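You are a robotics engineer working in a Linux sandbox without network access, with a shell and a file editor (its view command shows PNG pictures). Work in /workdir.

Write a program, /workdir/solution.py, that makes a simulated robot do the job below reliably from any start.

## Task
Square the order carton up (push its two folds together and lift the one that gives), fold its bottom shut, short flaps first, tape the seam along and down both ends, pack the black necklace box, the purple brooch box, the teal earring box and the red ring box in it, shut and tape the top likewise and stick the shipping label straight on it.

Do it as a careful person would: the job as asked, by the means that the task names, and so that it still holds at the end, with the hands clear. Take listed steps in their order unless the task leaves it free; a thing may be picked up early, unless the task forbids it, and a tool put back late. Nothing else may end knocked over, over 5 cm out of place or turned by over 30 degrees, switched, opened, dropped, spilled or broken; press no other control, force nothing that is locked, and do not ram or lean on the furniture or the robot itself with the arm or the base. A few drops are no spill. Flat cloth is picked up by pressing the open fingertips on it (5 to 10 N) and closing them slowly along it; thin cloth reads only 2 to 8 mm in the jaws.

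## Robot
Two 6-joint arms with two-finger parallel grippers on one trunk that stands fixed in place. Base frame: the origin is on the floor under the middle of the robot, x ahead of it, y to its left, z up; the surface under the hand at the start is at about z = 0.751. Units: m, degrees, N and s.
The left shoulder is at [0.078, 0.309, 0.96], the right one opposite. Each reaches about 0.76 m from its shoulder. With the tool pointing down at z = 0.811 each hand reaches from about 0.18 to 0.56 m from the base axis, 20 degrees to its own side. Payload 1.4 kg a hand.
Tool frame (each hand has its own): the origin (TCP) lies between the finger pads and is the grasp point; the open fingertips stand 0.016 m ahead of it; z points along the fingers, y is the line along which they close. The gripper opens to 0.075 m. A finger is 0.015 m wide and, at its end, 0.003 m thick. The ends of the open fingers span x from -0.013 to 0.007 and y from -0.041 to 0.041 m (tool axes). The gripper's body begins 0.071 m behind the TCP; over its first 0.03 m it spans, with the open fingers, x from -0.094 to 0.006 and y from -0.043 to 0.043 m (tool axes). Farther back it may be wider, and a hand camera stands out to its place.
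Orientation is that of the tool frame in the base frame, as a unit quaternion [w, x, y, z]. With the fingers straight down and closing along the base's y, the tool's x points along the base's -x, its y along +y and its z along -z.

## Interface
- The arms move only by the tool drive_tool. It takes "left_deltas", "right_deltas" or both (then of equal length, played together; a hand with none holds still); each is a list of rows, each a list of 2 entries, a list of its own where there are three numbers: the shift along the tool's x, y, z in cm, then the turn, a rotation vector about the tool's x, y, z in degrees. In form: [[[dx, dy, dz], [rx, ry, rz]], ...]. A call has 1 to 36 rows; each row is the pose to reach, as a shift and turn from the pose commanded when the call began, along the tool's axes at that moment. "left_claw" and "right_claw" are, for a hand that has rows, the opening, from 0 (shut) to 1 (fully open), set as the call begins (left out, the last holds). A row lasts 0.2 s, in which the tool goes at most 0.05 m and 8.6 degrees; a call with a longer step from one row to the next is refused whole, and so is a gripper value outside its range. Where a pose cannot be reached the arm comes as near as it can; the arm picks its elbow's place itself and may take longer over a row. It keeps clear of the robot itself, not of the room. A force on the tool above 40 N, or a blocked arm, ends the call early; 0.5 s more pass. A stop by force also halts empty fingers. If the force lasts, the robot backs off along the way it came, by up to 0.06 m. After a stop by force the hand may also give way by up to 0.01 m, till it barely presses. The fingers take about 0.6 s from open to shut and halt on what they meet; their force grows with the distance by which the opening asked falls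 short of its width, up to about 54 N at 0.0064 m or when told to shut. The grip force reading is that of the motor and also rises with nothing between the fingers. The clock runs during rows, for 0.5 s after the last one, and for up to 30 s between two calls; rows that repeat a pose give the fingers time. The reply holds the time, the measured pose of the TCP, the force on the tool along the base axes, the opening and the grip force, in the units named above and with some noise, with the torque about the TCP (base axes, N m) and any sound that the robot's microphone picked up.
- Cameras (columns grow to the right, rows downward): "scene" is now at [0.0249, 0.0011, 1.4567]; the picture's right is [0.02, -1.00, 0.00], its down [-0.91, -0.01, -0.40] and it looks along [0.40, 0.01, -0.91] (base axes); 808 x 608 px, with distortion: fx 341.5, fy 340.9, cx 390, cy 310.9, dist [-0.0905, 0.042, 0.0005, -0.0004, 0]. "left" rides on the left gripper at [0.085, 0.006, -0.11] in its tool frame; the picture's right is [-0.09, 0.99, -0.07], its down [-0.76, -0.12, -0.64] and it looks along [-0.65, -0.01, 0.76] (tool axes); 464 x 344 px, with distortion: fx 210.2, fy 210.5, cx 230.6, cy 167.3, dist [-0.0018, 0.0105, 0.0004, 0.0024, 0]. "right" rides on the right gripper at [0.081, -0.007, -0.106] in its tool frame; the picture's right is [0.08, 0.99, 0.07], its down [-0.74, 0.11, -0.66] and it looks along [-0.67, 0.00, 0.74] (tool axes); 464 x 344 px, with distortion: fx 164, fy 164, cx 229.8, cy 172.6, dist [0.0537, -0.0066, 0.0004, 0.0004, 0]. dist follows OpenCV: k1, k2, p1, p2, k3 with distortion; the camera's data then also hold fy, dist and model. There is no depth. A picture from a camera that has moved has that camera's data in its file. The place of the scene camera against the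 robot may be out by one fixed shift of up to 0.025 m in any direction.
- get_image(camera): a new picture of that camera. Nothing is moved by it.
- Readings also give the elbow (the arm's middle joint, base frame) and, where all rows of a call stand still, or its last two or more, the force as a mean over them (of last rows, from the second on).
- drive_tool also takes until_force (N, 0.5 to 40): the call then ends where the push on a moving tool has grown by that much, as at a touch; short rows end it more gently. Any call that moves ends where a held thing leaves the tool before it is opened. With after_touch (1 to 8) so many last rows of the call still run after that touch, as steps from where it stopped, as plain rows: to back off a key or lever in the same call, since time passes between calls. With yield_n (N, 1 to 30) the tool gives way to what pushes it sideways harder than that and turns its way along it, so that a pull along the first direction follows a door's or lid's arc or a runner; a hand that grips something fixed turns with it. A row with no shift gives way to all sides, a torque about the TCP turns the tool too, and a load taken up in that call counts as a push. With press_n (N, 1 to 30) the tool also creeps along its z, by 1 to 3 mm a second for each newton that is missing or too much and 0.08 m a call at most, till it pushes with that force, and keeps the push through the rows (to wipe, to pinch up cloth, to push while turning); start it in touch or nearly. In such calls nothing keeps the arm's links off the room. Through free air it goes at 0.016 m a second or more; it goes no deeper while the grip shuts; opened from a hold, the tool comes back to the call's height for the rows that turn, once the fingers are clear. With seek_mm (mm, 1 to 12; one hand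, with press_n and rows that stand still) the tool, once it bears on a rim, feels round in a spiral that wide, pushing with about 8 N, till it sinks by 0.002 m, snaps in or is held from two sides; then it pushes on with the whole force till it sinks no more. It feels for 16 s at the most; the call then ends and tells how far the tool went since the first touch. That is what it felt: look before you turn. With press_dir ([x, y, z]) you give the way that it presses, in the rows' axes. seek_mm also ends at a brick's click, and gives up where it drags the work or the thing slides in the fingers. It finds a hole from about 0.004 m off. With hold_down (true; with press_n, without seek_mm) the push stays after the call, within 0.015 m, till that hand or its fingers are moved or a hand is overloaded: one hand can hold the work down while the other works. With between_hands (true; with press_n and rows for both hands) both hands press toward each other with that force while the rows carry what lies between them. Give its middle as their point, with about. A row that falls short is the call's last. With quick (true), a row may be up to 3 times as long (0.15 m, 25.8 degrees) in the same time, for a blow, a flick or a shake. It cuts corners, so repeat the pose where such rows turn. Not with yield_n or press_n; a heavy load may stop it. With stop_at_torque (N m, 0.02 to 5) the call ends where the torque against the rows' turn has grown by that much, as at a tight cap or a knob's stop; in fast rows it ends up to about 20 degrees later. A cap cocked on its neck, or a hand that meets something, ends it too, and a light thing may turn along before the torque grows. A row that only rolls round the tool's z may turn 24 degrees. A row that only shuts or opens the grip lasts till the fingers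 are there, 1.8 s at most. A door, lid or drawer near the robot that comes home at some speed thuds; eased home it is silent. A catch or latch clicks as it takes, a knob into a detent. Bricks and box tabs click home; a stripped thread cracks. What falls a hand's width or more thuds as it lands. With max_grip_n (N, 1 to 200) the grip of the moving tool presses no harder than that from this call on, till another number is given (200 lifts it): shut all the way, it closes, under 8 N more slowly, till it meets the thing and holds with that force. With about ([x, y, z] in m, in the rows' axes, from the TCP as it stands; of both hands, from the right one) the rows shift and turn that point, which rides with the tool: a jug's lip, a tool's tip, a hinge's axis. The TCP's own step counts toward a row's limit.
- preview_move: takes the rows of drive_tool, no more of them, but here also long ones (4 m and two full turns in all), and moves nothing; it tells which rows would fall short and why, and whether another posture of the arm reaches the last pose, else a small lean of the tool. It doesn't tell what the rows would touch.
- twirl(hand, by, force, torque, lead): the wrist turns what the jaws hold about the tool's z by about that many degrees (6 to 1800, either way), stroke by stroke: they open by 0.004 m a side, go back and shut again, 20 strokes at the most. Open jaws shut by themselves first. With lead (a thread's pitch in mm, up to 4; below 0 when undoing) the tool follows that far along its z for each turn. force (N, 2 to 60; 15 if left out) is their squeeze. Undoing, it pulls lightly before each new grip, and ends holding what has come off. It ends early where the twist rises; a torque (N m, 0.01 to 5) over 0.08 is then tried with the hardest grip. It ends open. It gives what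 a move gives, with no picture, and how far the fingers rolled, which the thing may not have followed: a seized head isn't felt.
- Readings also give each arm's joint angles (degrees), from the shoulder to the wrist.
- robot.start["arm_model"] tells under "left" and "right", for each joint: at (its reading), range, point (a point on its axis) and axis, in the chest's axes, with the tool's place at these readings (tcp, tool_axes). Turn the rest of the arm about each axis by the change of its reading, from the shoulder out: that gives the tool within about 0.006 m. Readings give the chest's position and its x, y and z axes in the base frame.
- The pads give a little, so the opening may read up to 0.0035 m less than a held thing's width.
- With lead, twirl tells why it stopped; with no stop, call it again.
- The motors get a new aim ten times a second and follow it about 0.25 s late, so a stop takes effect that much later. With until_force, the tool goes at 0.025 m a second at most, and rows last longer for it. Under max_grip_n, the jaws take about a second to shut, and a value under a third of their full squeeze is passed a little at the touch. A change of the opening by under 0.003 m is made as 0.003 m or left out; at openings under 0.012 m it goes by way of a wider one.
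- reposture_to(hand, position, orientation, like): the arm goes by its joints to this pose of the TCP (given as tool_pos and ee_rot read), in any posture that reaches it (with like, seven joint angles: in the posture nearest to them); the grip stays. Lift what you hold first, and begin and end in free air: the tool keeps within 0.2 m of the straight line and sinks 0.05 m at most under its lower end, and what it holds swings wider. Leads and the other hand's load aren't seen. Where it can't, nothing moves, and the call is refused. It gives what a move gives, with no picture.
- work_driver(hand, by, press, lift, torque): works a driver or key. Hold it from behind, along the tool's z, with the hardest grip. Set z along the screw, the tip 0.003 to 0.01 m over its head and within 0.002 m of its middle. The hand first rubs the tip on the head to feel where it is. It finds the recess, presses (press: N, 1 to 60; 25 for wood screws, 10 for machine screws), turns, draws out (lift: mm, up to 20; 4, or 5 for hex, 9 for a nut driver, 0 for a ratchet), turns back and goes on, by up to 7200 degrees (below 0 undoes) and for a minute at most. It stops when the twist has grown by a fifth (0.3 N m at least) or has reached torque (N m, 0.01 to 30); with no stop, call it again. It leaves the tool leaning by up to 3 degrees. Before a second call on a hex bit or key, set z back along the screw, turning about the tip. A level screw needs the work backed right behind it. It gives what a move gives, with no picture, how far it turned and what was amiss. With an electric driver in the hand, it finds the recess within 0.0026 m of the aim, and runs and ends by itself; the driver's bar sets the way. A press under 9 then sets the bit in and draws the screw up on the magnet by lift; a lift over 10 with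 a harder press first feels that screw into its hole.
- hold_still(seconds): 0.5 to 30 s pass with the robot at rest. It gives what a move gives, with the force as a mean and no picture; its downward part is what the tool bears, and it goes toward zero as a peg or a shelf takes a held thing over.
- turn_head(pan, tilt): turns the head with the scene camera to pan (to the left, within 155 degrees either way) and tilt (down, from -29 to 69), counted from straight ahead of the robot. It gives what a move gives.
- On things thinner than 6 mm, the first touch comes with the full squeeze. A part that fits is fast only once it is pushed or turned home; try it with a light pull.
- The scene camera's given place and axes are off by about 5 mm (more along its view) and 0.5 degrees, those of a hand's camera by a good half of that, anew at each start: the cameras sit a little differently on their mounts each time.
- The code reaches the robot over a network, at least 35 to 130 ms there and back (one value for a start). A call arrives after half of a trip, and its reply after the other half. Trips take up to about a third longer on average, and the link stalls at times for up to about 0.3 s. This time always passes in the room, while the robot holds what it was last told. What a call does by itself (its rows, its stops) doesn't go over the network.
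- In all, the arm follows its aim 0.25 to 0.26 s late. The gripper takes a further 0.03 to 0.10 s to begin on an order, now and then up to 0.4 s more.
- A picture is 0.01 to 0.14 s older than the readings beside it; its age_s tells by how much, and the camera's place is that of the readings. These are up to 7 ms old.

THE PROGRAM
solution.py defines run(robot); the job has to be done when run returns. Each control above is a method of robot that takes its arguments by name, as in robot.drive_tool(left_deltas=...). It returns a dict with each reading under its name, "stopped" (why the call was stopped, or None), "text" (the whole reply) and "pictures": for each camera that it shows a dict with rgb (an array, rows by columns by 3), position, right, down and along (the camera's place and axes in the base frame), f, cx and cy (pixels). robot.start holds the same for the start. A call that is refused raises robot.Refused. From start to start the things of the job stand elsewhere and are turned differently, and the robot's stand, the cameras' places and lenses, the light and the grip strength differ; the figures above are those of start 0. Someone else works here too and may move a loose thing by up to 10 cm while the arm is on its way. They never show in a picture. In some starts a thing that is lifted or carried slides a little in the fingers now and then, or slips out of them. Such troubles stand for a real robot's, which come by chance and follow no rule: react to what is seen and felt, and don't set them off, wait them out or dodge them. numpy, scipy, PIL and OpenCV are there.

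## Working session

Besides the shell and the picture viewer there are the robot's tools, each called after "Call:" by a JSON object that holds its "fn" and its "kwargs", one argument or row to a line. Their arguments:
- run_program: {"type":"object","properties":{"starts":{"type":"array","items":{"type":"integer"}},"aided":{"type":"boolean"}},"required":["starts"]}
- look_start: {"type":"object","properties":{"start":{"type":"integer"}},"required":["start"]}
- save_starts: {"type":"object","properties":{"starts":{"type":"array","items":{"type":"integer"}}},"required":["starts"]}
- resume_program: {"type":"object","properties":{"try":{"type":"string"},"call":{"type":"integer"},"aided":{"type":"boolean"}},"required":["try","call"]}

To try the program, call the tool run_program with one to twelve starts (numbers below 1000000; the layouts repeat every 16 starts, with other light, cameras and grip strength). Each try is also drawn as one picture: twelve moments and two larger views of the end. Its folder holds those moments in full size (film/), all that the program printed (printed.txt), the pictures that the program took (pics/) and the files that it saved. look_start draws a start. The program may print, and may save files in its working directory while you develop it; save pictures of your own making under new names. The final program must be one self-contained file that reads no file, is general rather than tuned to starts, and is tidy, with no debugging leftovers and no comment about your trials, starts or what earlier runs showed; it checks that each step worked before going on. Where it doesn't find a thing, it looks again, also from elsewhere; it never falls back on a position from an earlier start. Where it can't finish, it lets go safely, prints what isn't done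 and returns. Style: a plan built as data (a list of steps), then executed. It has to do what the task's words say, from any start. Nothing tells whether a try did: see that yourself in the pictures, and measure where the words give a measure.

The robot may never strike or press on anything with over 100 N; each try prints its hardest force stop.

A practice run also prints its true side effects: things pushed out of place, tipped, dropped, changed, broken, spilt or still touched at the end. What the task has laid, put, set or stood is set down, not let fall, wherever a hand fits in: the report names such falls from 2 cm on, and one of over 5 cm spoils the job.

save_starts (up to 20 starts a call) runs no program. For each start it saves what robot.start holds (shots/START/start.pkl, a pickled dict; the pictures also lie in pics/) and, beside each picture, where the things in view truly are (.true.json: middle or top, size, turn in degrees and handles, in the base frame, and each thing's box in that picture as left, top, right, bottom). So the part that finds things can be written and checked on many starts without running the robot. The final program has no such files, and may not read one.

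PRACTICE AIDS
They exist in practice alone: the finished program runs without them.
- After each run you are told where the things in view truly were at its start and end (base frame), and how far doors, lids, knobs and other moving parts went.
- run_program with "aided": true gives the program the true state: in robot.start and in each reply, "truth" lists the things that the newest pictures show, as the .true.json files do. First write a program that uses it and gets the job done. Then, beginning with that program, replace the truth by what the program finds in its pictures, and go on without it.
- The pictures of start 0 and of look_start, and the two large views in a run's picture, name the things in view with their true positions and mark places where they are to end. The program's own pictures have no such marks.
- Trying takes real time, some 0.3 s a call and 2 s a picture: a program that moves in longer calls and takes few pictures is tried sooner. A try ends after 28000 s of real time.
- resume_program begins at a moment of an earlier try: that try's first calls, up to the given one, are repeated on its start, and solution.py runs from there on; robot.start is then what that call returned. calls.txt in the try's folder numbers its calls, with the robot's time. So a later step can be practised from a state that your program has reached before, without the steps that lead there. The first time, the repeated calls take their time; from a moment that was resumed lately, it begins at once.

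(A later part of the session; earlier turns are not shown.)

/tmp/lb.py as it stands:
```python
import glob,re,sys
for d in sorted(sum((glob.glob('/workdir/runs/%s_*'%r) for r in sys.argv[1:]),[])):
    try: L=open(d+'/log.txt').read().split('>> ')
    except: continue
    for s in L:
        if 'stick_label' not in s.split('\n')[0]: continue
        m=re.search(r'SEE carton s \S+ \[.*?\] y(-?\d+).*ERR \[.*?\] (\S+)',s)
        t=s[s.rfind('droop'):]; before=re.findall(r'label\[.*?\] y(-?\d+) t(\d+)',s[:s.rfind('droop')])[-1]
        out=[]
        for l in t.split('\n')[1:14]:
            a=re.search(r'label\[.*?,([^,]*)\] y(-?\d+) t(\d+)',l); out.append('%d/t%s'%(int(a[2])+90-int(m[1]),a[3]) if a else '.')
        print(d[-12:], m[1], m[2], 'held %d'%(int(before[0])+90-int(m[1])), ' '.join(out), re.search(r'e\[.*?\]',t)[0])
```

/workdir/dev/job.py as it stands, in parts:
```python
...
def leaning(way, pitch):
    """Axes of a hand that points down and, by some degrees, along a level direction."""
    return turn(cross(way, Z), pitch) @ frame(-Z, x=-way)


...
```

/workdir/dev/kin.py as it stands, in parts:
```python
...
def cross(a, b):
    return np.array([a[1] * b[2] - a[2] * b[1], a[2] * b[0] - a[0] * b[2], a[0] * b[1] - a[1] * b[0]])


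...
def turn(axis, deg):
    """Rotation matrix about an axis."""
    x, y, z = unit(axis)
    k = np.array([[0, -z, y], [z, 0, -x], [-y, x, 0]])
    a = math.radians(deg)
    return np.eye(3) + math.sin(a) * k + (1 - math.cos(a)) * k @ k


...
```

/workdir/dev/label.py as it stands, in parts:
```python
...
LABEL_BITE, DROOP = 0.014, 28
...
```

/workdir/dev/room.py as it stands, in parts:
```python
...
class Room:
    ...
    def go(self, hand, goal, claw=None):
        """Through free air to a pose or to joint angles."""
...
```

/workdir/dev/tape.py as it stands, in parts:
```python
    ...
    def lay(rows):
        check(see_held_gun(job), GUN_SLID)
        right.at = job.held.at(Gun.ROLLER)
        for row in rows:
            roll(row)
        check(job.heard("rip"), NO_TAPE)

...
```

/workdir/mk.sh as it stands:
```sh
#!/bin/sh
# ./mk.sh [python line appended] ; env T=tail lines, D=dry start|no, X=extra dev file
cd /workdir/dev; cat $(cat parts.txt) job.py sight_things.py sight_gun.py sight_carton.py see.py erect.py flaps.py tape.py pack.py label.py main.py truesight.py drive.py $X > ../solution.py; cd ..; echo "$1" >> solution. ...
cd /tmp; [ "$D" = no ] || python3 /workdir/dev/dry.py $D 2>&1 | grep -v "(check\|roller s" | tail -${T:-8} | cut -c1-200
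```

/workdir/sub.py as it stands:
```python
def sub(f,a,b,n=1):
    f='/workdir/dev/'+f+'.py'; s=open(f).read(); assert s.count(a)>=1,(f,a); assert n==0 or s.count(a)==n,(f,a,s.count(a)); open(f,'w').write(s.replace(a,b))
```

```bash
cd /workdir && cp dev/final_096.txt solution.py; sed -n '/>> 9 1/,/>> 10/p' runs/098_start218/log.txt | sed 's/ t=[0-9]*//' | cut -c1-140 | head -36 | tr '\n' '|'
```

```text
>> 9 1 stick_label|#473 l[405 -194 945] e[0 1 -3] f[0 -1 0] g0.3  C[0.4,-0.267,0.805] y133 t90 fbf=90 ftf=90 kbf=90 ktf=90 label[0.439,-0.235,0.923] y-138 t28 |PIC 474s rtf=90|  SEE carton s 0.56 [449 -214] y-47 sk93 [90 90 90 90] ERR [0 -1 1] -0.0 sk0 [0 0 0 0] here 0.57 gulf 1|#475 l[405 -195 922] e[0 0 -1] f[0 0 0] g0.3  label[0.439,-0.234,0.895] y-138 t34|PIC 476s label[0.439,-0.235,0.897] y-138 t31|PIC 477r label[0.44,-0.236,0.899] y-138 t27|PIC 478l gun[0.503,-0.581,0.785] y18 t0 label[0.44,-0.237,0.9] y-138 t26|PIC 479s |  SEE label s 0.61 [436 -234] y-49 ERR [-1 2 6] -0.7 droop 22|#480 l[397 -189 870] e[0 -1 4] f[0 0 0] g0.3  label[0.435,-0.234,0.865] y-139 t9|PIC 481s |PIC 482r |PIC 483l |#484 r[451 -249 909] e[-1 0 0] f[0 0 0] g0.0  |#485 r[450 -248 869] e[-1 1 0] f[0 0 -2] g0.0  |PIC 486s |PIC 487r |PIC 488l |#489 r[451 -247 870] e[-1 1 1] f[0 0 -7] g0.0  |PIC 490s |PIC 491r |PIC 492l rbf=90|#493 l[398 -190 870] e[-1 0 -1] f[0 0 0] g16.3  label[0.436,-0.231,0.861] y-135 t0|PIC 494s |PIC 495r |PIC 496l |#497 l[372 -161 870] e[1 0 -2] f[0 0 0] g16.3  label[0.435,-0.23,0.855] y-135 t0|PIC 498s |PIC 499r |PIC 500l |#501 l[351 -139 901] e[1 0 -1] f[-1 1 0] g16.3  |#502 l[324 423 1019] e[2 0 0] f[0 0 1] g16.3  |#503 r[449 -248 868] e[-2 1 -1] f[0 0 0] g0.0  |#504 r[450 -249 872] e[-2 -1 -5] f[0 0 4] g0.0  |#505 r[440 -237 877] e[24 -54 0] f[0 0 -1] g0.0  label[0.435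,-0.231,0.855] y-135 t0|
```

```bash
cd /workdir && python3 - <<'E'
import cv2, numpy as np
d='runs/098_start218/'
f=lambda n,b,s: cv2.resize(cv2.imread(d+n+'.png')[b[1]:b[3],b[0]:b[2]],(360,300),interpolation=cv2.INTER_CUBIC)
rows=[np.hstack([f(n,(430,205,574,325),1) for n in ('481s','486s','490s','494s')]),
np.hstack([f(n,(90,20,378,260),1) for n in ('483l','488l','492l','496l')]),
np.hstack([f(n,(40,0,440,333),1) for n in ('487r','491r','495r','499r')])]
cv2.imwrite('v/m.png',np.vstack(rows))
E
```

```text
(no output)
```

View /workdir/v/m.png

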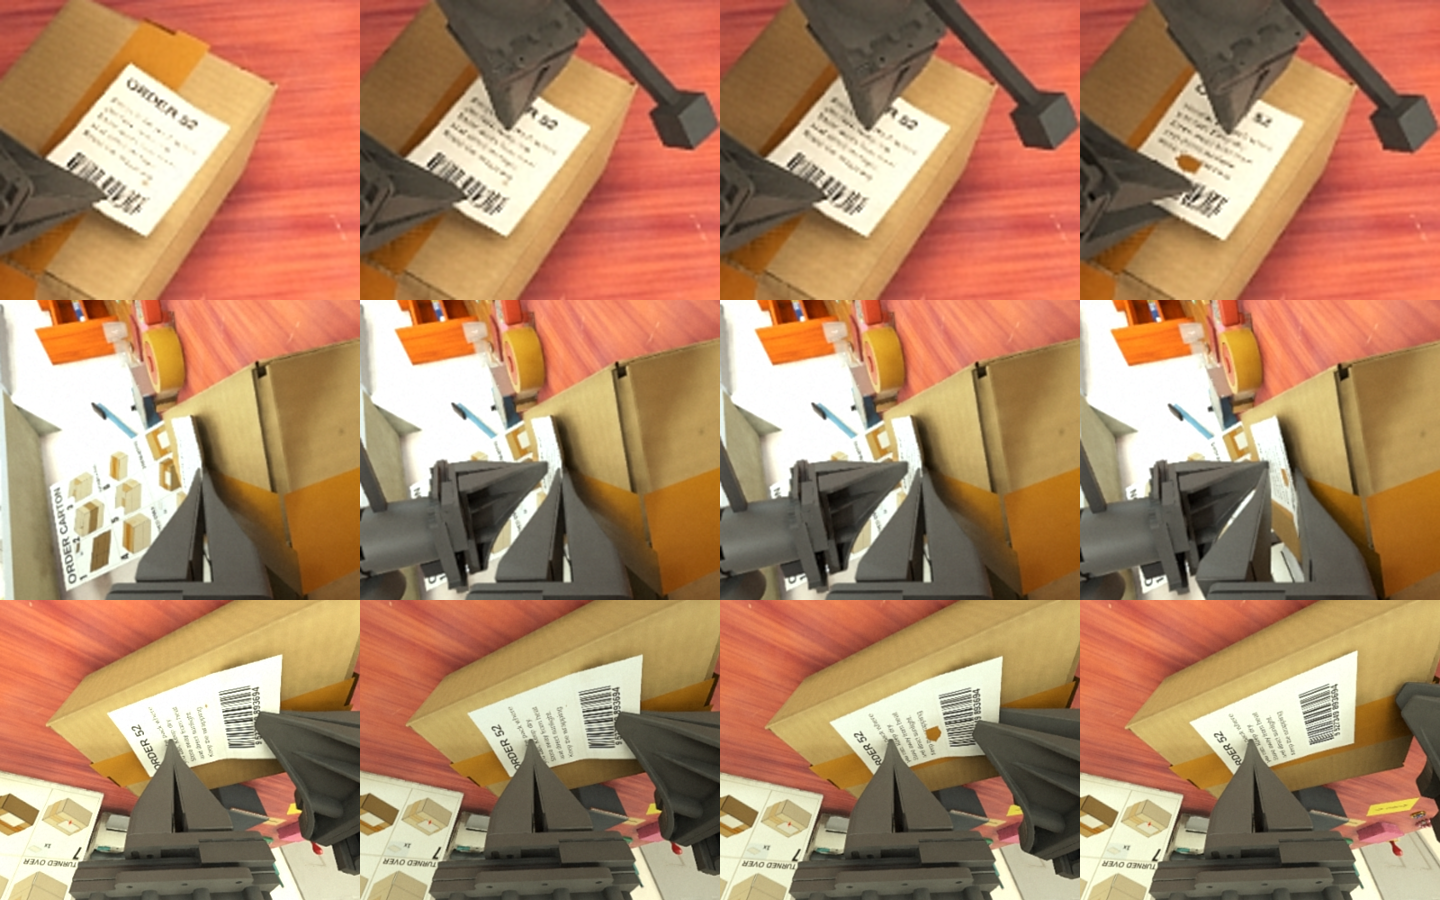

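```bash
cd /workdir && for r in 097_start218 095_start122 095_start126 091_start78 088_start58 088_start62 095_start114 095_start119 095_start125; do echo -n "$r "; sed -n '/>> 9 0/,/>> 9 1/p' runs/$r/log.txt | grep "tune" | tail -1 | cut -c1-80; done; cat > /tmp/e.py <<'E'
from sub import sub
sub('label', '''    """The left hand's pose with its lower fingertip at a point."""
    R = leaning(turn(Z, askew) @ way, pitch) @ turn(Z, -90)
''', '''    """The left hand's pose with its lower fingertip at a point. However askew it grips, the label's short edges stay level."""
    R = turn(cross(way, Z), pitch - 90) @ leaning(turn(Z, askew) @ way, 90) @ turn(Z, -90)
''')
sub('label', '''    job.go("left", lay(DROOP, 77, 0.045 * Z))
''', '''    log('  hold %.0f' % job.hold)
    job.go("left", lay(DROOP, 77, 0.045 * Z))
''')
E
PYTHONPATH=. python3 /tmp/e.py; D=no ./mk.sh "RESUME=((97,218),472); UNTIL=(10,0); BYE=1"
```

```text
097_start218 095_start122 095_start126 091_start78 088_start58 088_start62 095_start114 095_start119 095_start125 
```

Call:
{"fn": "resume_program", "kwargs": {
  "try": "097_start218",
  "call": 472,
  "aided": true
}}

```text
start 218: the program ran to its end; ended at 833 s after 23 calls; force stops 0; side effects: none; picture: runs/099_start218/film.png
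truly, at the start (base frame, m): order carton middle [0.531, -0.232, 0.758], turned -111.0 degrees; black necklace box middle [0.4, 0.118, 0.77], turned 75.0 degrees; order carton inside top [0.492, -0.217, 0.832], turned -111.0 degrees; purple brooch box middle [0.342, -0.016, 0.772], turned 149.0 degrees; teal earring box middle [0.52, -0.013, 0.771], turned -88.0 degrees; red ring box middle [0.525, 0.101, 0.776], turned -51.0 degrees; shipping label middle [0.628, -0.027, 0.831], turned -96.0 degrees; order carton back bottom flap middle [0.399, -0.336, 0.766], turned to 0.0 degrees (shut 90.0, open 0.0); order carton front bottom flap middle [0.452, -0.201, 0.758], turned to 0.0 degrees (shut 90.0, open 0.0); order carton left bottom flap middle [0.468, -0.172, 0.764], turned to 0.0 degrees (shut 90.0, open 0.0); order carton back wall middle [0.478, -0.367, 0.766], turned to 178.0 degrees (shut 90.0, open 0.0); order carton left wall middle [0.543, -0.202, 0.764], turned to 2.0 degrees (shut 90.0, open 0.0); order carton back top flap middle [0.556, -0.398, 0.766], turned to 0.0 degrees (shut 90.0, open 0.0); order carton front top flap middle [0.609, -0.263, 0.758], turned to 0.0 degrees (shut 90.0, open 0.0); order carton left top flap middle [0.618, -0.232, 0.764], turned to 0.0 degrees (shut 90.0, open 0.0); red tape gun middle [0.499, -0.57, 0.785], turned -3.0 degrees
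truly, at the end (base frame, m): shipping label middle [0.434, -0.233, 0.854], turned -138.0 degrees
truly, parts that move: order carton back bottom flap turns from 90 (shut) to 0 (open) degrees: 0 at the start, 0 to 0 on the way, 0 at the end; order carton front bottom flap turns from 90 (shut) to 0 (open) degrees: 0 at the start, 0 to 0 on the way, 0 at the end; order carton left bottom flap turns from 90 (shut) to 0 (open) degrees: 0 at the start, 0 to 0 on the way, 0 at the end; order carton back wall turns from 90 (shut) to 0 (open) degrees: 178 at the start, 92.7 to 178 on the way, 92.7 at the end; order carton left wall turns from 90 (shut) to 0 (open) degrees: 2 at the start, 2 to 87.3 on the way, 87.3 at the end; order carton back top flap turns from 90 (shut) to 0 (open) degrees: 0 at the start, 0 to 90.3 on the way, 90.3 at the end; order carton front top flap turns from 90 (shut) to 0 (open) degrees: 0 at the start, 0 to 90.3 on the way, 90.3 at the end; order carton left top flap turns from 90 (shut) to 0 (open) degrees: 0 at the start, 0 to 90 on the way, 90 at the end
```

```bash
cd /workdir && cp dev/final_096.txt solution.py; sed -n '/>> 9 1/,/>> 10/p' runs/099_start218/log.txt | sed 's/ t=[0-9]*//' | grep -v ^PIC | cut -c1-130 | head -14; python3 /tmp/lb.py 099
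```

```text
>> 9 1 stick_label
  hold -22
#473 l[404 -194 944] e[0 1 -4] f[0 -1 0] g0.3  C[0.4,-0.267,0.805] y133 t90 ftf=90 gun[0.503,-0.581,0.785] y18 t0 ktf=90 label[0.4
  SEE carton s 0.56 [449 -214] y-47 sk93 [90 90 90 90] ERR [0 -1 1] 0.0 sk0 [0 0 0 0] here 0.57 gulf 1
#475 l[405 -195 921] e[0 0 -2] f[0 0 0] g0.3  label[0.437,-0.234,0.893] y-137 t35
  SEE label s 0.62 [435 -234] y-47 ERR [1 1 3] -0.2 droop 32
#477 l[397 -189 872] e[0 -1 6] f[0 -1 -1] g0.3  C[0.401,-0.268,0.805] y133 t90 label[0.434,-0.234,0.863] y-138 t4
#478 r[451 -249 910] e[-1 0 1] f[0 0 0] g0.0  
#479 r[450 -247 868] e[-1 2 -1] f[0 0 -1] g0.0  label[0.434,-0.234,0.863] y-138 t6
#480 r[450 -247 868] e[-1 2 -1] f[0 0 -6] g0.0  
#481 l[399 -191 875] e[-1 -2 4] f[0 0 -1] g16.3  label[0.434,-0.233,0.861] y-138 t4
#482 l[373 -160 870] e[1 1 -1] f[0 0 0] g16.3  label[0.434,-0.233,0.855] y-138 t4
#483 l[353 -137 899] e[1 1 -2] f[0 0 0] g16.3  
#484 l[323 421 1017] e[1 -1 -2] f[-1 0 2] g16.3  
099_start218 -47 0.0 held 0 -1/t4 . -1/t6 . -1/t4 -1/t4 . . -1/t0 . . . . e[0 -1 6]
```

```bash
cd /workdir && ls && cat final.sh && cmp solution.py dev/final_096.txt && echo same && cat dev/label.py
```

```text
dev
dryall.sh
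final.sh
gl
lg
lq
mk.sh
pics
runs
sh.py
shots
solution.py
start0
sub.py
tc.sh
v
#!/bin/sh
# builds the final, self-contained solution.py (and a copy final_solution.py)
cd /workdir/dev
cat head.txt kin.py rig.py cam.py calib.py room.py job.py sight_things.py sight_gun.py sight_carton.py see.py erect.py flaps.py tape.py pack.py label.py main.py \
 | grep -v "^ *\(log(\|note_seen(\|after_call(\|after_look(\|rig\.debug = \|p, R = right.pose; d = \)" > ../solution.py
python3 - <<'EOP'
s = open('/workdir/solution.py').read()
for a, b in (("""        model = start.get("arm_model")
        self.want = self.kin.from_reading(model[hand]["at"]) if model else self.q
""", """        self.want = self.kin.from_reading(start["arm_model"][hand]["at"])
"""), (' if h in robot.start.get("pictures", ())}', '}')):
    assert a in s
    s = s.replace(a, b)
open('/workdir/solution.py', 'w').write(s)
EOP
cd ..; cp solution.py /workdir/dev/final_solution.txt
python3 - <<'EOP'
import ast, builtins, re
src = open('/workdir/solution.py').read(); tree = ast.parse(src)
stored = {n.id for n in ast.walk(tree) if isinstance(n, ast.Name) and not isinstance(n.ctx, ast.Load)} | {n.name for n in ast.walk(tree) if isinstance(n, (ast.FunctionDef, ast.ClassDef, ast.ExceptHandler))} | {n.arg for n in ast.walk(tree) if isinstance(n, ast.arg)} | {(a.asname or a.name) for n in ast.walk(tree) if isinstance(n, (ast.Import, ast.ImportFrom)) for a in n.names}
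loaded = {n.id for n in ast.walk(tree) if isinstance(n, ast.Name) and isinstance(n.ctx, ast.Load)}
attrs = {n.attr for n in ast.walk(tree) if isinstance(n, ast.Attribute) and isinstance(n.ctx, ast.Load)}
print('undefined', loaded - stored - set(dir(builtins)))
print('unused', stored - loaded - attrs - {'_', 'run', '__init__', None}, {n.attr for n in ast.walk(tree) if isinstance(n, ast.Attribute)} - attrs)
for f in ast.walk(tree):
    if isinstance(f, ast.FunctionDef):
        s = {n.id for n in ast.walk(f) if isinstance(n, ast.Name) and isinstance(n.ctx, ast.Store)} | {a.arg for a in f.args.args}
        u = s - {n.id for n in ast.walk(f) if isinstance(n, ast.Name) and isinstance(n.ctx, ast.Load)} - {'_', 'self'}
        if u: print('  unused in', f.name, u)
print(len(src.split('\n')), 'lines; longest', max(map(len, src.split('\n'))))
EOP
same


# ---------------------------------------------------------------- the label

LABEL_BITE, DROOP = 0.014, 28


def pinch_label(point, way, askew, pitch, gap=0.0):
    """The left hand's pose with its lower fingertip at a point. However askew it grips, the label's short edges stay level."""
    R = turn(cross(way, Z), pitch - 90) @ leaning(turn(Z, askew) @ way, 90) @ turn(Z, -90)
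    return point - R @ (TIP + gap / 2 * Y), R


def take_label(job):
    """Pinch the label where it stands out from the feeder."""
    if "left" in job.room.carried:
        return
    check("label" in job.room.things, "the label is no longer on its feeder")
    room, label = job.room, see_label(job)
    way = label.R[:, 0] * np.sign(label.R[0, 0])
    grip, blocks = label.p - (LABEL[0] / 2 - LABEL_BITE) * way, room.blocks(["label", "feeder"])
    x, _ = tune(lambda x: sum(room.squeeze({"left": pinch_label(grip - back * way, way, *x)}, 0.03, blocks) for back in (0, 0.04)),
                [0, 80], [8, 5], 4, 15)
    job.go("left", pinch_label(grip - 0.045 * way, way, *x), 0.03)
    check(np.linalg.norm(see_label(job).p - label.p) < 0.006, "the label has been moved")
    job.move({"left": pinch_label(grip, way, *x)}, step=0.01)
    job.rig.settle("left")
    job.jaws("left", 0, rows=4, max_grip_n=200)
    room.carry("left", "label")
    job.hold = x[0]
    job.move({"left": pinch_label(grip + 0.05 * Z, way, *x)}, step=0.006)
    job.move({"left": pinch_label(grip + 0.11 * Z, way, x[0], 77)}, step=0.015)


def is_labelled(job):
    c = job.carton
    try:
        label = see(job, "label", lambda view: find_label(view, c.lid, 0.05, c.place[2] + np.arange(-30, 31, 6)), 1.5, c.p)
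    except Trouble:
        return False
    return abs(bearing(c.R.T @ label.R[:, 0])) < 8


def stick_label(job):
    """The left hand lays the label on the lid, far edge first; the right pins it while the left peels off, and presses it on."""
    room, c = job.room, job.carton
    u, v = c.R[:, 0], c.R[:, 1]
    spot, free = c.lid - 0.025 * v, LABEL[0] - LABEL_BITE
    askew, amiss = job.hold, NONE

    def lay(slope, pitch, shift=NONE, gap=0.0):
        tip = spot + LABEL[0] / 2 * u - turn(v, slope) @ u * free
        return pinch_label(tip + shift - amiss, u, askew, pitch, gap)

    def press(x, along, across=0.0, up=0.0):
        return touch(spot + along * u + across * v + up * Z, -Z, leaning(turn(Z, x[0]) @ X, x[1]) @ turn(Z, x[2]))

    log('  hold %.0f' % job.hold)
    job.go("left", lay(DROOP, 77, 0.045 * Z))
    check_unmoved(job)
    for _ in range(3):
        job.move({"left": lay(DROOP, 77, 0.02 * Z)})
        label = see_held_label(job, u)
        error, twist = (label.p - spot + LABEL[0] / 2 * (label.R[:, 0] - u)) * LEVEL, bearing(c.R.T @ label.R[:, 0])
        if np.linalg.norm(error) < 0.006 and abs(twist) < 2.5:
            break
        askew, amiss = askew - twist, amiss + error - free * math.radians(twist) * v
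    room.drop("left")
    blocks = room.blocks(["carton"])
    x, _ = tune(lambda x: room.squeeze({"left": lay(3, 66), "right": press(x, 0.025)}, 0, blocks), [20, 10, 0], [30, 15, 40], 4, 15)
    job.move({"left": [lay(DROOP, 77), lay(20, 74), lay(12, 70), lay(7, 67), lay(4, 66)]}, step=0.005)
    job.go("right", press(x, 0.025, 0, 0.04), 0)
    job.move({"right": press(x, 0.025)}, step=0.012)
    job.bear(right=-6 * Z)
    job.move({"left": lay(3, 66, gap=0.014)}, claws={"left": 0.016 / FULL_GAP}, rest=2)
    job.move({"left": lay(3, 66, -0.04 * u, 0.016)}, step=0.004)
    job.move({"left": lay(3, 66, 0.03 * Z - 0.07 * u, 0.016)})
    job.park("left")
    job.bear(right=NONE)
    job.move({"right": press(x, 0.025, 0, 0.008)})
    dabs = [(along, across, up) for along in np.linspace(0.047, -0.047, 6) for across in (-0.018, 0.018) for up in (0.008, 0, 0, 0, 0, 0.008)]
    job.move({"right": [press(x, *dab) for dab in dabs]}, push={"right": [NONE, NONE, -7 * Z, -7 * Z, NONE, NONE] * (len(dabs) // 6)})
    job.move({"right": press(x, *dabs[-1][:2], 0.05)})
    job.park()
    see_carton(job)
```

```bash
cd /workdir && ./final.sh && diff solution.py dev/final_096.txt; cp solution.py dev/final_100.txt
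```

```text
undefined set()
unused set() set()
2685 lines; longest 148
2529,2530c2529,2530
<     """The left hand's pose with its lower fingertip at a point. However askew it grips, the label's short edges stay level."""
<     R = turn(cross(way, Z), pitch - 90) @ leaning(turn(Z, askew) @ way, 90) @ turn(Z, -90)
---
>     """The left hand's pose with its lower fingertip at a point."""
>     R = leaning(turn(Z, askew) @ way, pitch) @ turn(Z, -90)
```

Call:
{"fn": "run_program", "kwargs": {
  "starts": [323,326,330,333,334,335,321,324,327,329,331,332]
}}

```text
start 323: the program ran to its end; ended at 1085 s after 630 calls; force stops 0; side effects: none; picture: runs/100_start323/film.png
truly, at the start (base frame, m): black necklace box middle [0.392, 0.201, 0.759], turned -120.0 degrees; order carton inside top [0.424, -0.132, 0.82], turned -87.0 degrees; purple brooch box middle [0.351, 0.082, 0.761], turned -90.0 degrees; teal earring box middle [0.457, 0.096, 0.76], turned -101.0 degrees; red ring box middle [0.498, 0.204, 0.765], turned -83.0 degrees; shipping label middle [0.595, 0.101, 0.82], turned -95.0 degrees; order carton left bottom flap middle [0.384, -0.101, 0.752], turned to 0.0 degrees (shut 90.0, open 0.0); order carton front bottom flap middle [0.382, -0.133, 0.746], turned to 0.0 degrees (shut 90.0, open 0.0); order carton left wall middle [0.465, -0.097, 0.752], turned to 2.0 degrees (shut 90.0, open 0.0); order carton back bottom flap middle [0.389, -0.278, 0.755], turned to 0.0 degrees (shut 90.0, open 0.0); order carton back wall middle [0.473, -0.274, 0.755], turned to 178.0 degrees (shut 90.0, open 0.0); order carton left top flap middle [0.545, -0.093, 0.752], turned to 0.0 degrees (shut 90.0, open 0.0); order carton front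 top flap middle [0.55, -0.126, 0.746], turned to 0.0 degrees (shut 90.0, open 0.0); label feeder middle [0.621, 0.098, 0.782], turned -95.0 degrees; order carton back top flap middle [0.557, -0.271, 0.755], turned to 0.0 degrees (shut 90.0, open 0.0); order slip middle [0.595, 0.382, 0.745], turned -68.0 degrees
truly, at the end (base frame, m): order carton middle [0.4, -0.271, 0.794], turned 138.0 degrees; red ring box middle [0.49, -0.272, 0.771], turned 136.0 degrees; shipping label middle [0.43, -0.235, 0.843], turned -132.0 degrees; order carton front top flap middle [0.424, -0.244, 0.841], turned to 90.3 degrees (shut 90.0, open 0.0); order carton left top flap middle [0.498, -0.263, 0.838], turned to 90.0 degrees (shut 90.0, open 0.0); flower brooch middle [0.588, 0.503, 0.75], turned -180.0 degrees; order slip middle [0.595, 0.382, 0.745], turned -68.0 degrees; red tape gun middle [0.556, -0.458, 0.774], turned 36.0 degrees; order carton right top flap middle [0.396, -0.167, 0.838], turned to 90.0 degrees (shut 90.0, open 0.0); order carton left wall middle [0.526, -0.286, 0.794], turned to 87.4 degrees (shut 90.0, open 0.0); order carton back top flap middle [0.47, -0.185, 0.841], turned to 90.3 degrees (shut 90.0, open 0.0); bead bracelet middle [0.608, 0.603, 0.751]; order carton right wall middle [0.368, -0.143, 0.794], turned to 87.4 degrees (shut 90.0, open 0.0)
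truly, parts that move: order carton left bottom flap turns from 90 (shut) to 0 (open) degrees: 0 at the start, 0 to 165.2 on the way, 89.7 at the end; order carton front bottom flap turns from 90 (shut) to 0 (open) degrees: 0 at the start, -3.4 to 90.4 on the way, 90.1 at the end; order carton left wall turns from 90 (shut) to 0 (open) degrees: 2 at the start, 2 to 135 on the way, 87.4 at the end; order carton back bottom flap turns from 90 (shut) to 0 (open) degrees: 0 at the start, -7.7 to 90.3 on the way, 90 at the end; order carton back wall turns from 90 (shut) to 0 (open) degrees: 178 at the start, 45 to 178 on the way, 92.6 at the end; order carton left top flap turns from 90 (shut) to 0 (open) degrees: 0 at the start, -0.2 to 128.5 on the way, 90 at the end; order carton front top flap turns from 90 (shut) to 0 (open) degrees: 0 at the start, -1.4 to 90.4 on the way, 90.3 at the end; order carton back top flap turns from 90 (shut) to 0 (open) degrees: 0 at the start, -3.3 to 90.3 on the way, 90.3 at the end
The order is packed, taped and labelled.

start 326: the program ran to its end; ended at 820 s after 476 calls; force stops 0; side effects: none; picture: runs/100_start326/film.png
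truly, at the start (base frame, m): order carton middle [0.486, -0.188, 0.757], turned -92.0 degrees; black necklace box middle [0.434, 0.191, 0.77], turned -96.0 degrees; order carton inside top [0.443, -0.186, 0.831], turned -92.0 degrees; purple brooch box middle [0.436, 0.056, 0.772], turned -122.0 degrees; teal earring box middle [0.528, 0.078, 0.771], turned -124.0 degrees; red ring box middle [0.557, 0.179, 0.776], turned -98.0 degrees; shipping label middle [0.682, 0.064, 0.831], turned -100.0 degrees; order carton left bottom flap middle [0.406, -0.152, 0.763], turned to 0.0 degrees (shut 90.0, open 0.0); order carton front bottom flap middle [0.401, -0.185, 0.757], turned to 0.0 degrees (shut 90.0, open 0.0); order carton left wall middle [0.487, -0.155, 0.763], turned to 2.0 degrees (shut 90.0, open 0.0); order carton back bottom flap middle [0.396, -0.329, 0.766], turned to 0.0 degrees (shut 90.0, open 0.0); order carton back wall middle [0.48, -0.333, 0.766], turned to 178.0 degrees (shut 90.0, open 0.0); order carton left top flap middle [0.567, -0.158, 0.763], turned to 0.0 degrees (shut 90.0, open 0.0); order carton front top flap middle [0.57, -0.191, 0.757], turned to 0.0 degrees (shut 90.0, open 0.0); order carton back top flap middle [0.564, -0.336, 0.766], turned to 0.0 degrees (shut 90.0, open 0.0); flower brooch middle [0.667, 0.463, 0.76], turned 175.0 degrees
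truly, at the end (base frame, m): order carton middle [0.401, -0.264, 0.805], turned 134.0 degrees; red ring box middle [0.489, -0.27, 0.782], turned 135.0 degrees; shipping label middle [0.434, -0.231, 0.854], turned -136.0 degrees; order carton front top flap middle [0.427, -0.239, 0.852], turned to 90.3 degrees (shut 90.0, open 0.0); red tape gun middle [0.515, -0.516, 0.785], turned 33.0 degrees; order carton left top flap middle [0.5, -0.262, 0.849], turned to 90.0 degrees (shut 90.0, open 0.0); order carton left wall middle [0.527, -0.288, 0.805], turned to 87.9 degrees (shut 90.0, open 0.0); order carton right top flap middle [0.405, -0.16, 0.849], turned to 90.0 degrees (shut 90.0, open 0.0); order carton back top flap middle [0.477, -0.183, 0.852], turned to 90.3 degrees (shut 90.0, open 0.0); flower brooch middle [0.667, 0.463, 0.76], turned 175.0 degrees; order slip middle [0.663, 0.34, 0.756], turned -87.0 degrees; order carton right wall middle [0.378, -0.134, 0.805], turned to 87.9 degrees (shut 90.0, open 0.0)
truly, parts that move: order carton left bottom flap turns from 90 (shut) to 0 (open) degrees: 0 at the start, 0 to 162.1 on the way, 89.8 at the end; order carton front bottom flap turns from 90 (shut) to 0 (open) degrees: 0 at the start, -5 to 90.4 on the way, 90.1 at the end; order carton left wall turns from 90 (shut) to 0 (open) degrees: 2 at the start, 2 to 135 on the way, 87.9 at the end; order carton back bottom flap turns from 90 (shut) to 0 (open) degrees: 0 at the start, -7.2 to 90.3 on the way, 90 at the end; order carton back wall turns from 90 (shut) to 0 (open) degrees: 178 at the start, 45 to 178 on the way, 92.1 at the end; order carton left top flap turns from 90 (shut) to 0 (open) degrees: 0 at the start, -0.3 to 128.6 on the way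, 90 at the end; order carton front top flap turns from 90 (shut) to 0 (open) degrees: 0 at the start, -1 to 90.3 on the way, 90.3 at the end; order carton back top flap turns from 90 (shut) to 0 (open) degrees: 0 at the start, -3.5 to 90.3 on the way, 90.3 at the end
The order is packed, taped and labelled.

start 330: the program ran to its end; ended at 1080 s after 599 calls; force stops 0; side effects: none; picture: runs/100_start330/film.png
truly, at the start (base frame, m): order carton middle [0.531, -0.232, 0.758], turned -111.0 degrees; black necklace box middle [0.4, 0.118, 0.77], turned 75.0 degrees; order carton inside top [0.492, -0.217, 0.832], turned -111.0 degrees; purple brooch box middle [0.342, -0.016, 0.772], turned 149.0 degrees; teal earring box middle [0.52, -0.013, 0.771], turned -88.0 degrees; red ring box middle [0.525, 0.102, 0.776], turned -51.0 degrees; shipping label middle [0.628, -0.027, 0.831], turned -96.0 degrees; order carton back bottom flap middle [0.399, -0.336, 0.766], turned to 0.0 degrees (shut 90.0, open 0.0); order carton front bottom flap middle [0.452, -0.201, 0.758], turned to 0.0 degrees (shut 90.0, open 0.0); order carton left bottom flap middle [0.468, -0.172, 0.764], turned to 0.0 degrees (shut 90.0, open 0.0); order carton back wall middle [0.478, -0.367, 0.766], turned to 178.0 degrees (shut 90.0, open 0.0); order carton left wall middle [0.543, -0.202, 0.764], turned to 2.0 degrees (shut 90.0, open 0.0); order carton back top flap middle [0.556, -0.398, 0.766], turned to 0.0 degrees (shut 90.0, open 0.0); order carton front top flap middle [0.609, -0.263, 0.758], turned to 0.0 degrees (shut 90.0, open 0.0); order carton left top flap middle [0.618, -0.231, 0.764], turned to 0.0 degrees (shut 90.0, open 0.0); flower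 brooch middle [0.639, 0.374, 0.761], turned 174.0 degrees
truly, at the end (base frame, m): order carton middle [0.405, -0.266, 0.805], turned 136.0 degrees; order carton inside top [0.457, -0.213, 0.763], turned 136.0 degrees; red ring box middle [0.491, -0.267, 0.782], turned 137.0 degrees; shipping label middle [0.441, -0.234, 0.854], turned -133.0 degrees; order carton front top flap middle [0.431, -0.24, 0.852], turned to 90.3 degrees (shut 90.0, open 0.0); red tape gun middle [0.498, -0.561, 0.785], turned -5.0 degrees; order carton left top flap middle [0.503, -0.26, 0.849], turned to 90.0 degrees (shut 90.0, open 0.0); order carton left wall middle [0.531, -0.285, 0.805], turned to 87.3 degrees (shut 90.0, open 0.0); order carton right top flap middle [0.405, -0.161, 0.849], turned to 90.0 degrees (shut 90.0, open 0.0); flower brooch middle [0.639, 0.374, 0.761], turned 174.0 degrees; order carton back top flap middle [0.478, -0.182, 0.852], turned to 90.3 degrees (shut 90.0, open 0.0); order carton right wall middle [0.377, -0.137, 0.805], turned to 87.3 degrees (shut 90.0, open 0.0); bead bracelet middle [0.669, 0.471, 0.762]; order slip middle [0.635, 0.254, 0.756], turned -50.0 degrees
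truly, parts that move: order carton back bottom flap turns from 90 (shut) to 0 (open) degrees: 0 at the start, -9 to 90.3 on the way, 90 at the end; order carton front bottom flap turns from 90 (shut) to 0 (open) degrees: 0 at the start, -1.5 to 90.4 on the way, 90 at the end; order carton left bottom flap turns from 90 (shut) to 0 (open) degrees: 0 at the start, -0.9 to 165.5 on the way, 89.7 at the end; order carton back wall turns from 90 (shut) to 0 (open) degrees: 178 at the start, 45 to 178 on the way, 92.7 at the end; order carton left wall turns from 90 (shut) to 0 (open) degrees: 2 at the start, 2 to 135 on the way, 87.3 at the end; order carton back top flap turns from 90 (shut) to 0 (open) degrees: 0 at the start, -3 to 90.3 on the way, 90.3 at the end; order carton front top flap turns from 90 (shut) to 0 (open) degrees: 0 at the start, -0.9 to 90.4 on the way, 90.3 at the end; order carton left top flap turns from 90 (shut) to 0 (open) degrees: 0 at the start, -0.8 to 128.6 on the way, 90 at the end
The order is packed, taped and labelled.

start 333: the program ran to its end; ended at 889 s after 534 calls; force stops 0; side effects: none; picture: runs/100_start333/film.png
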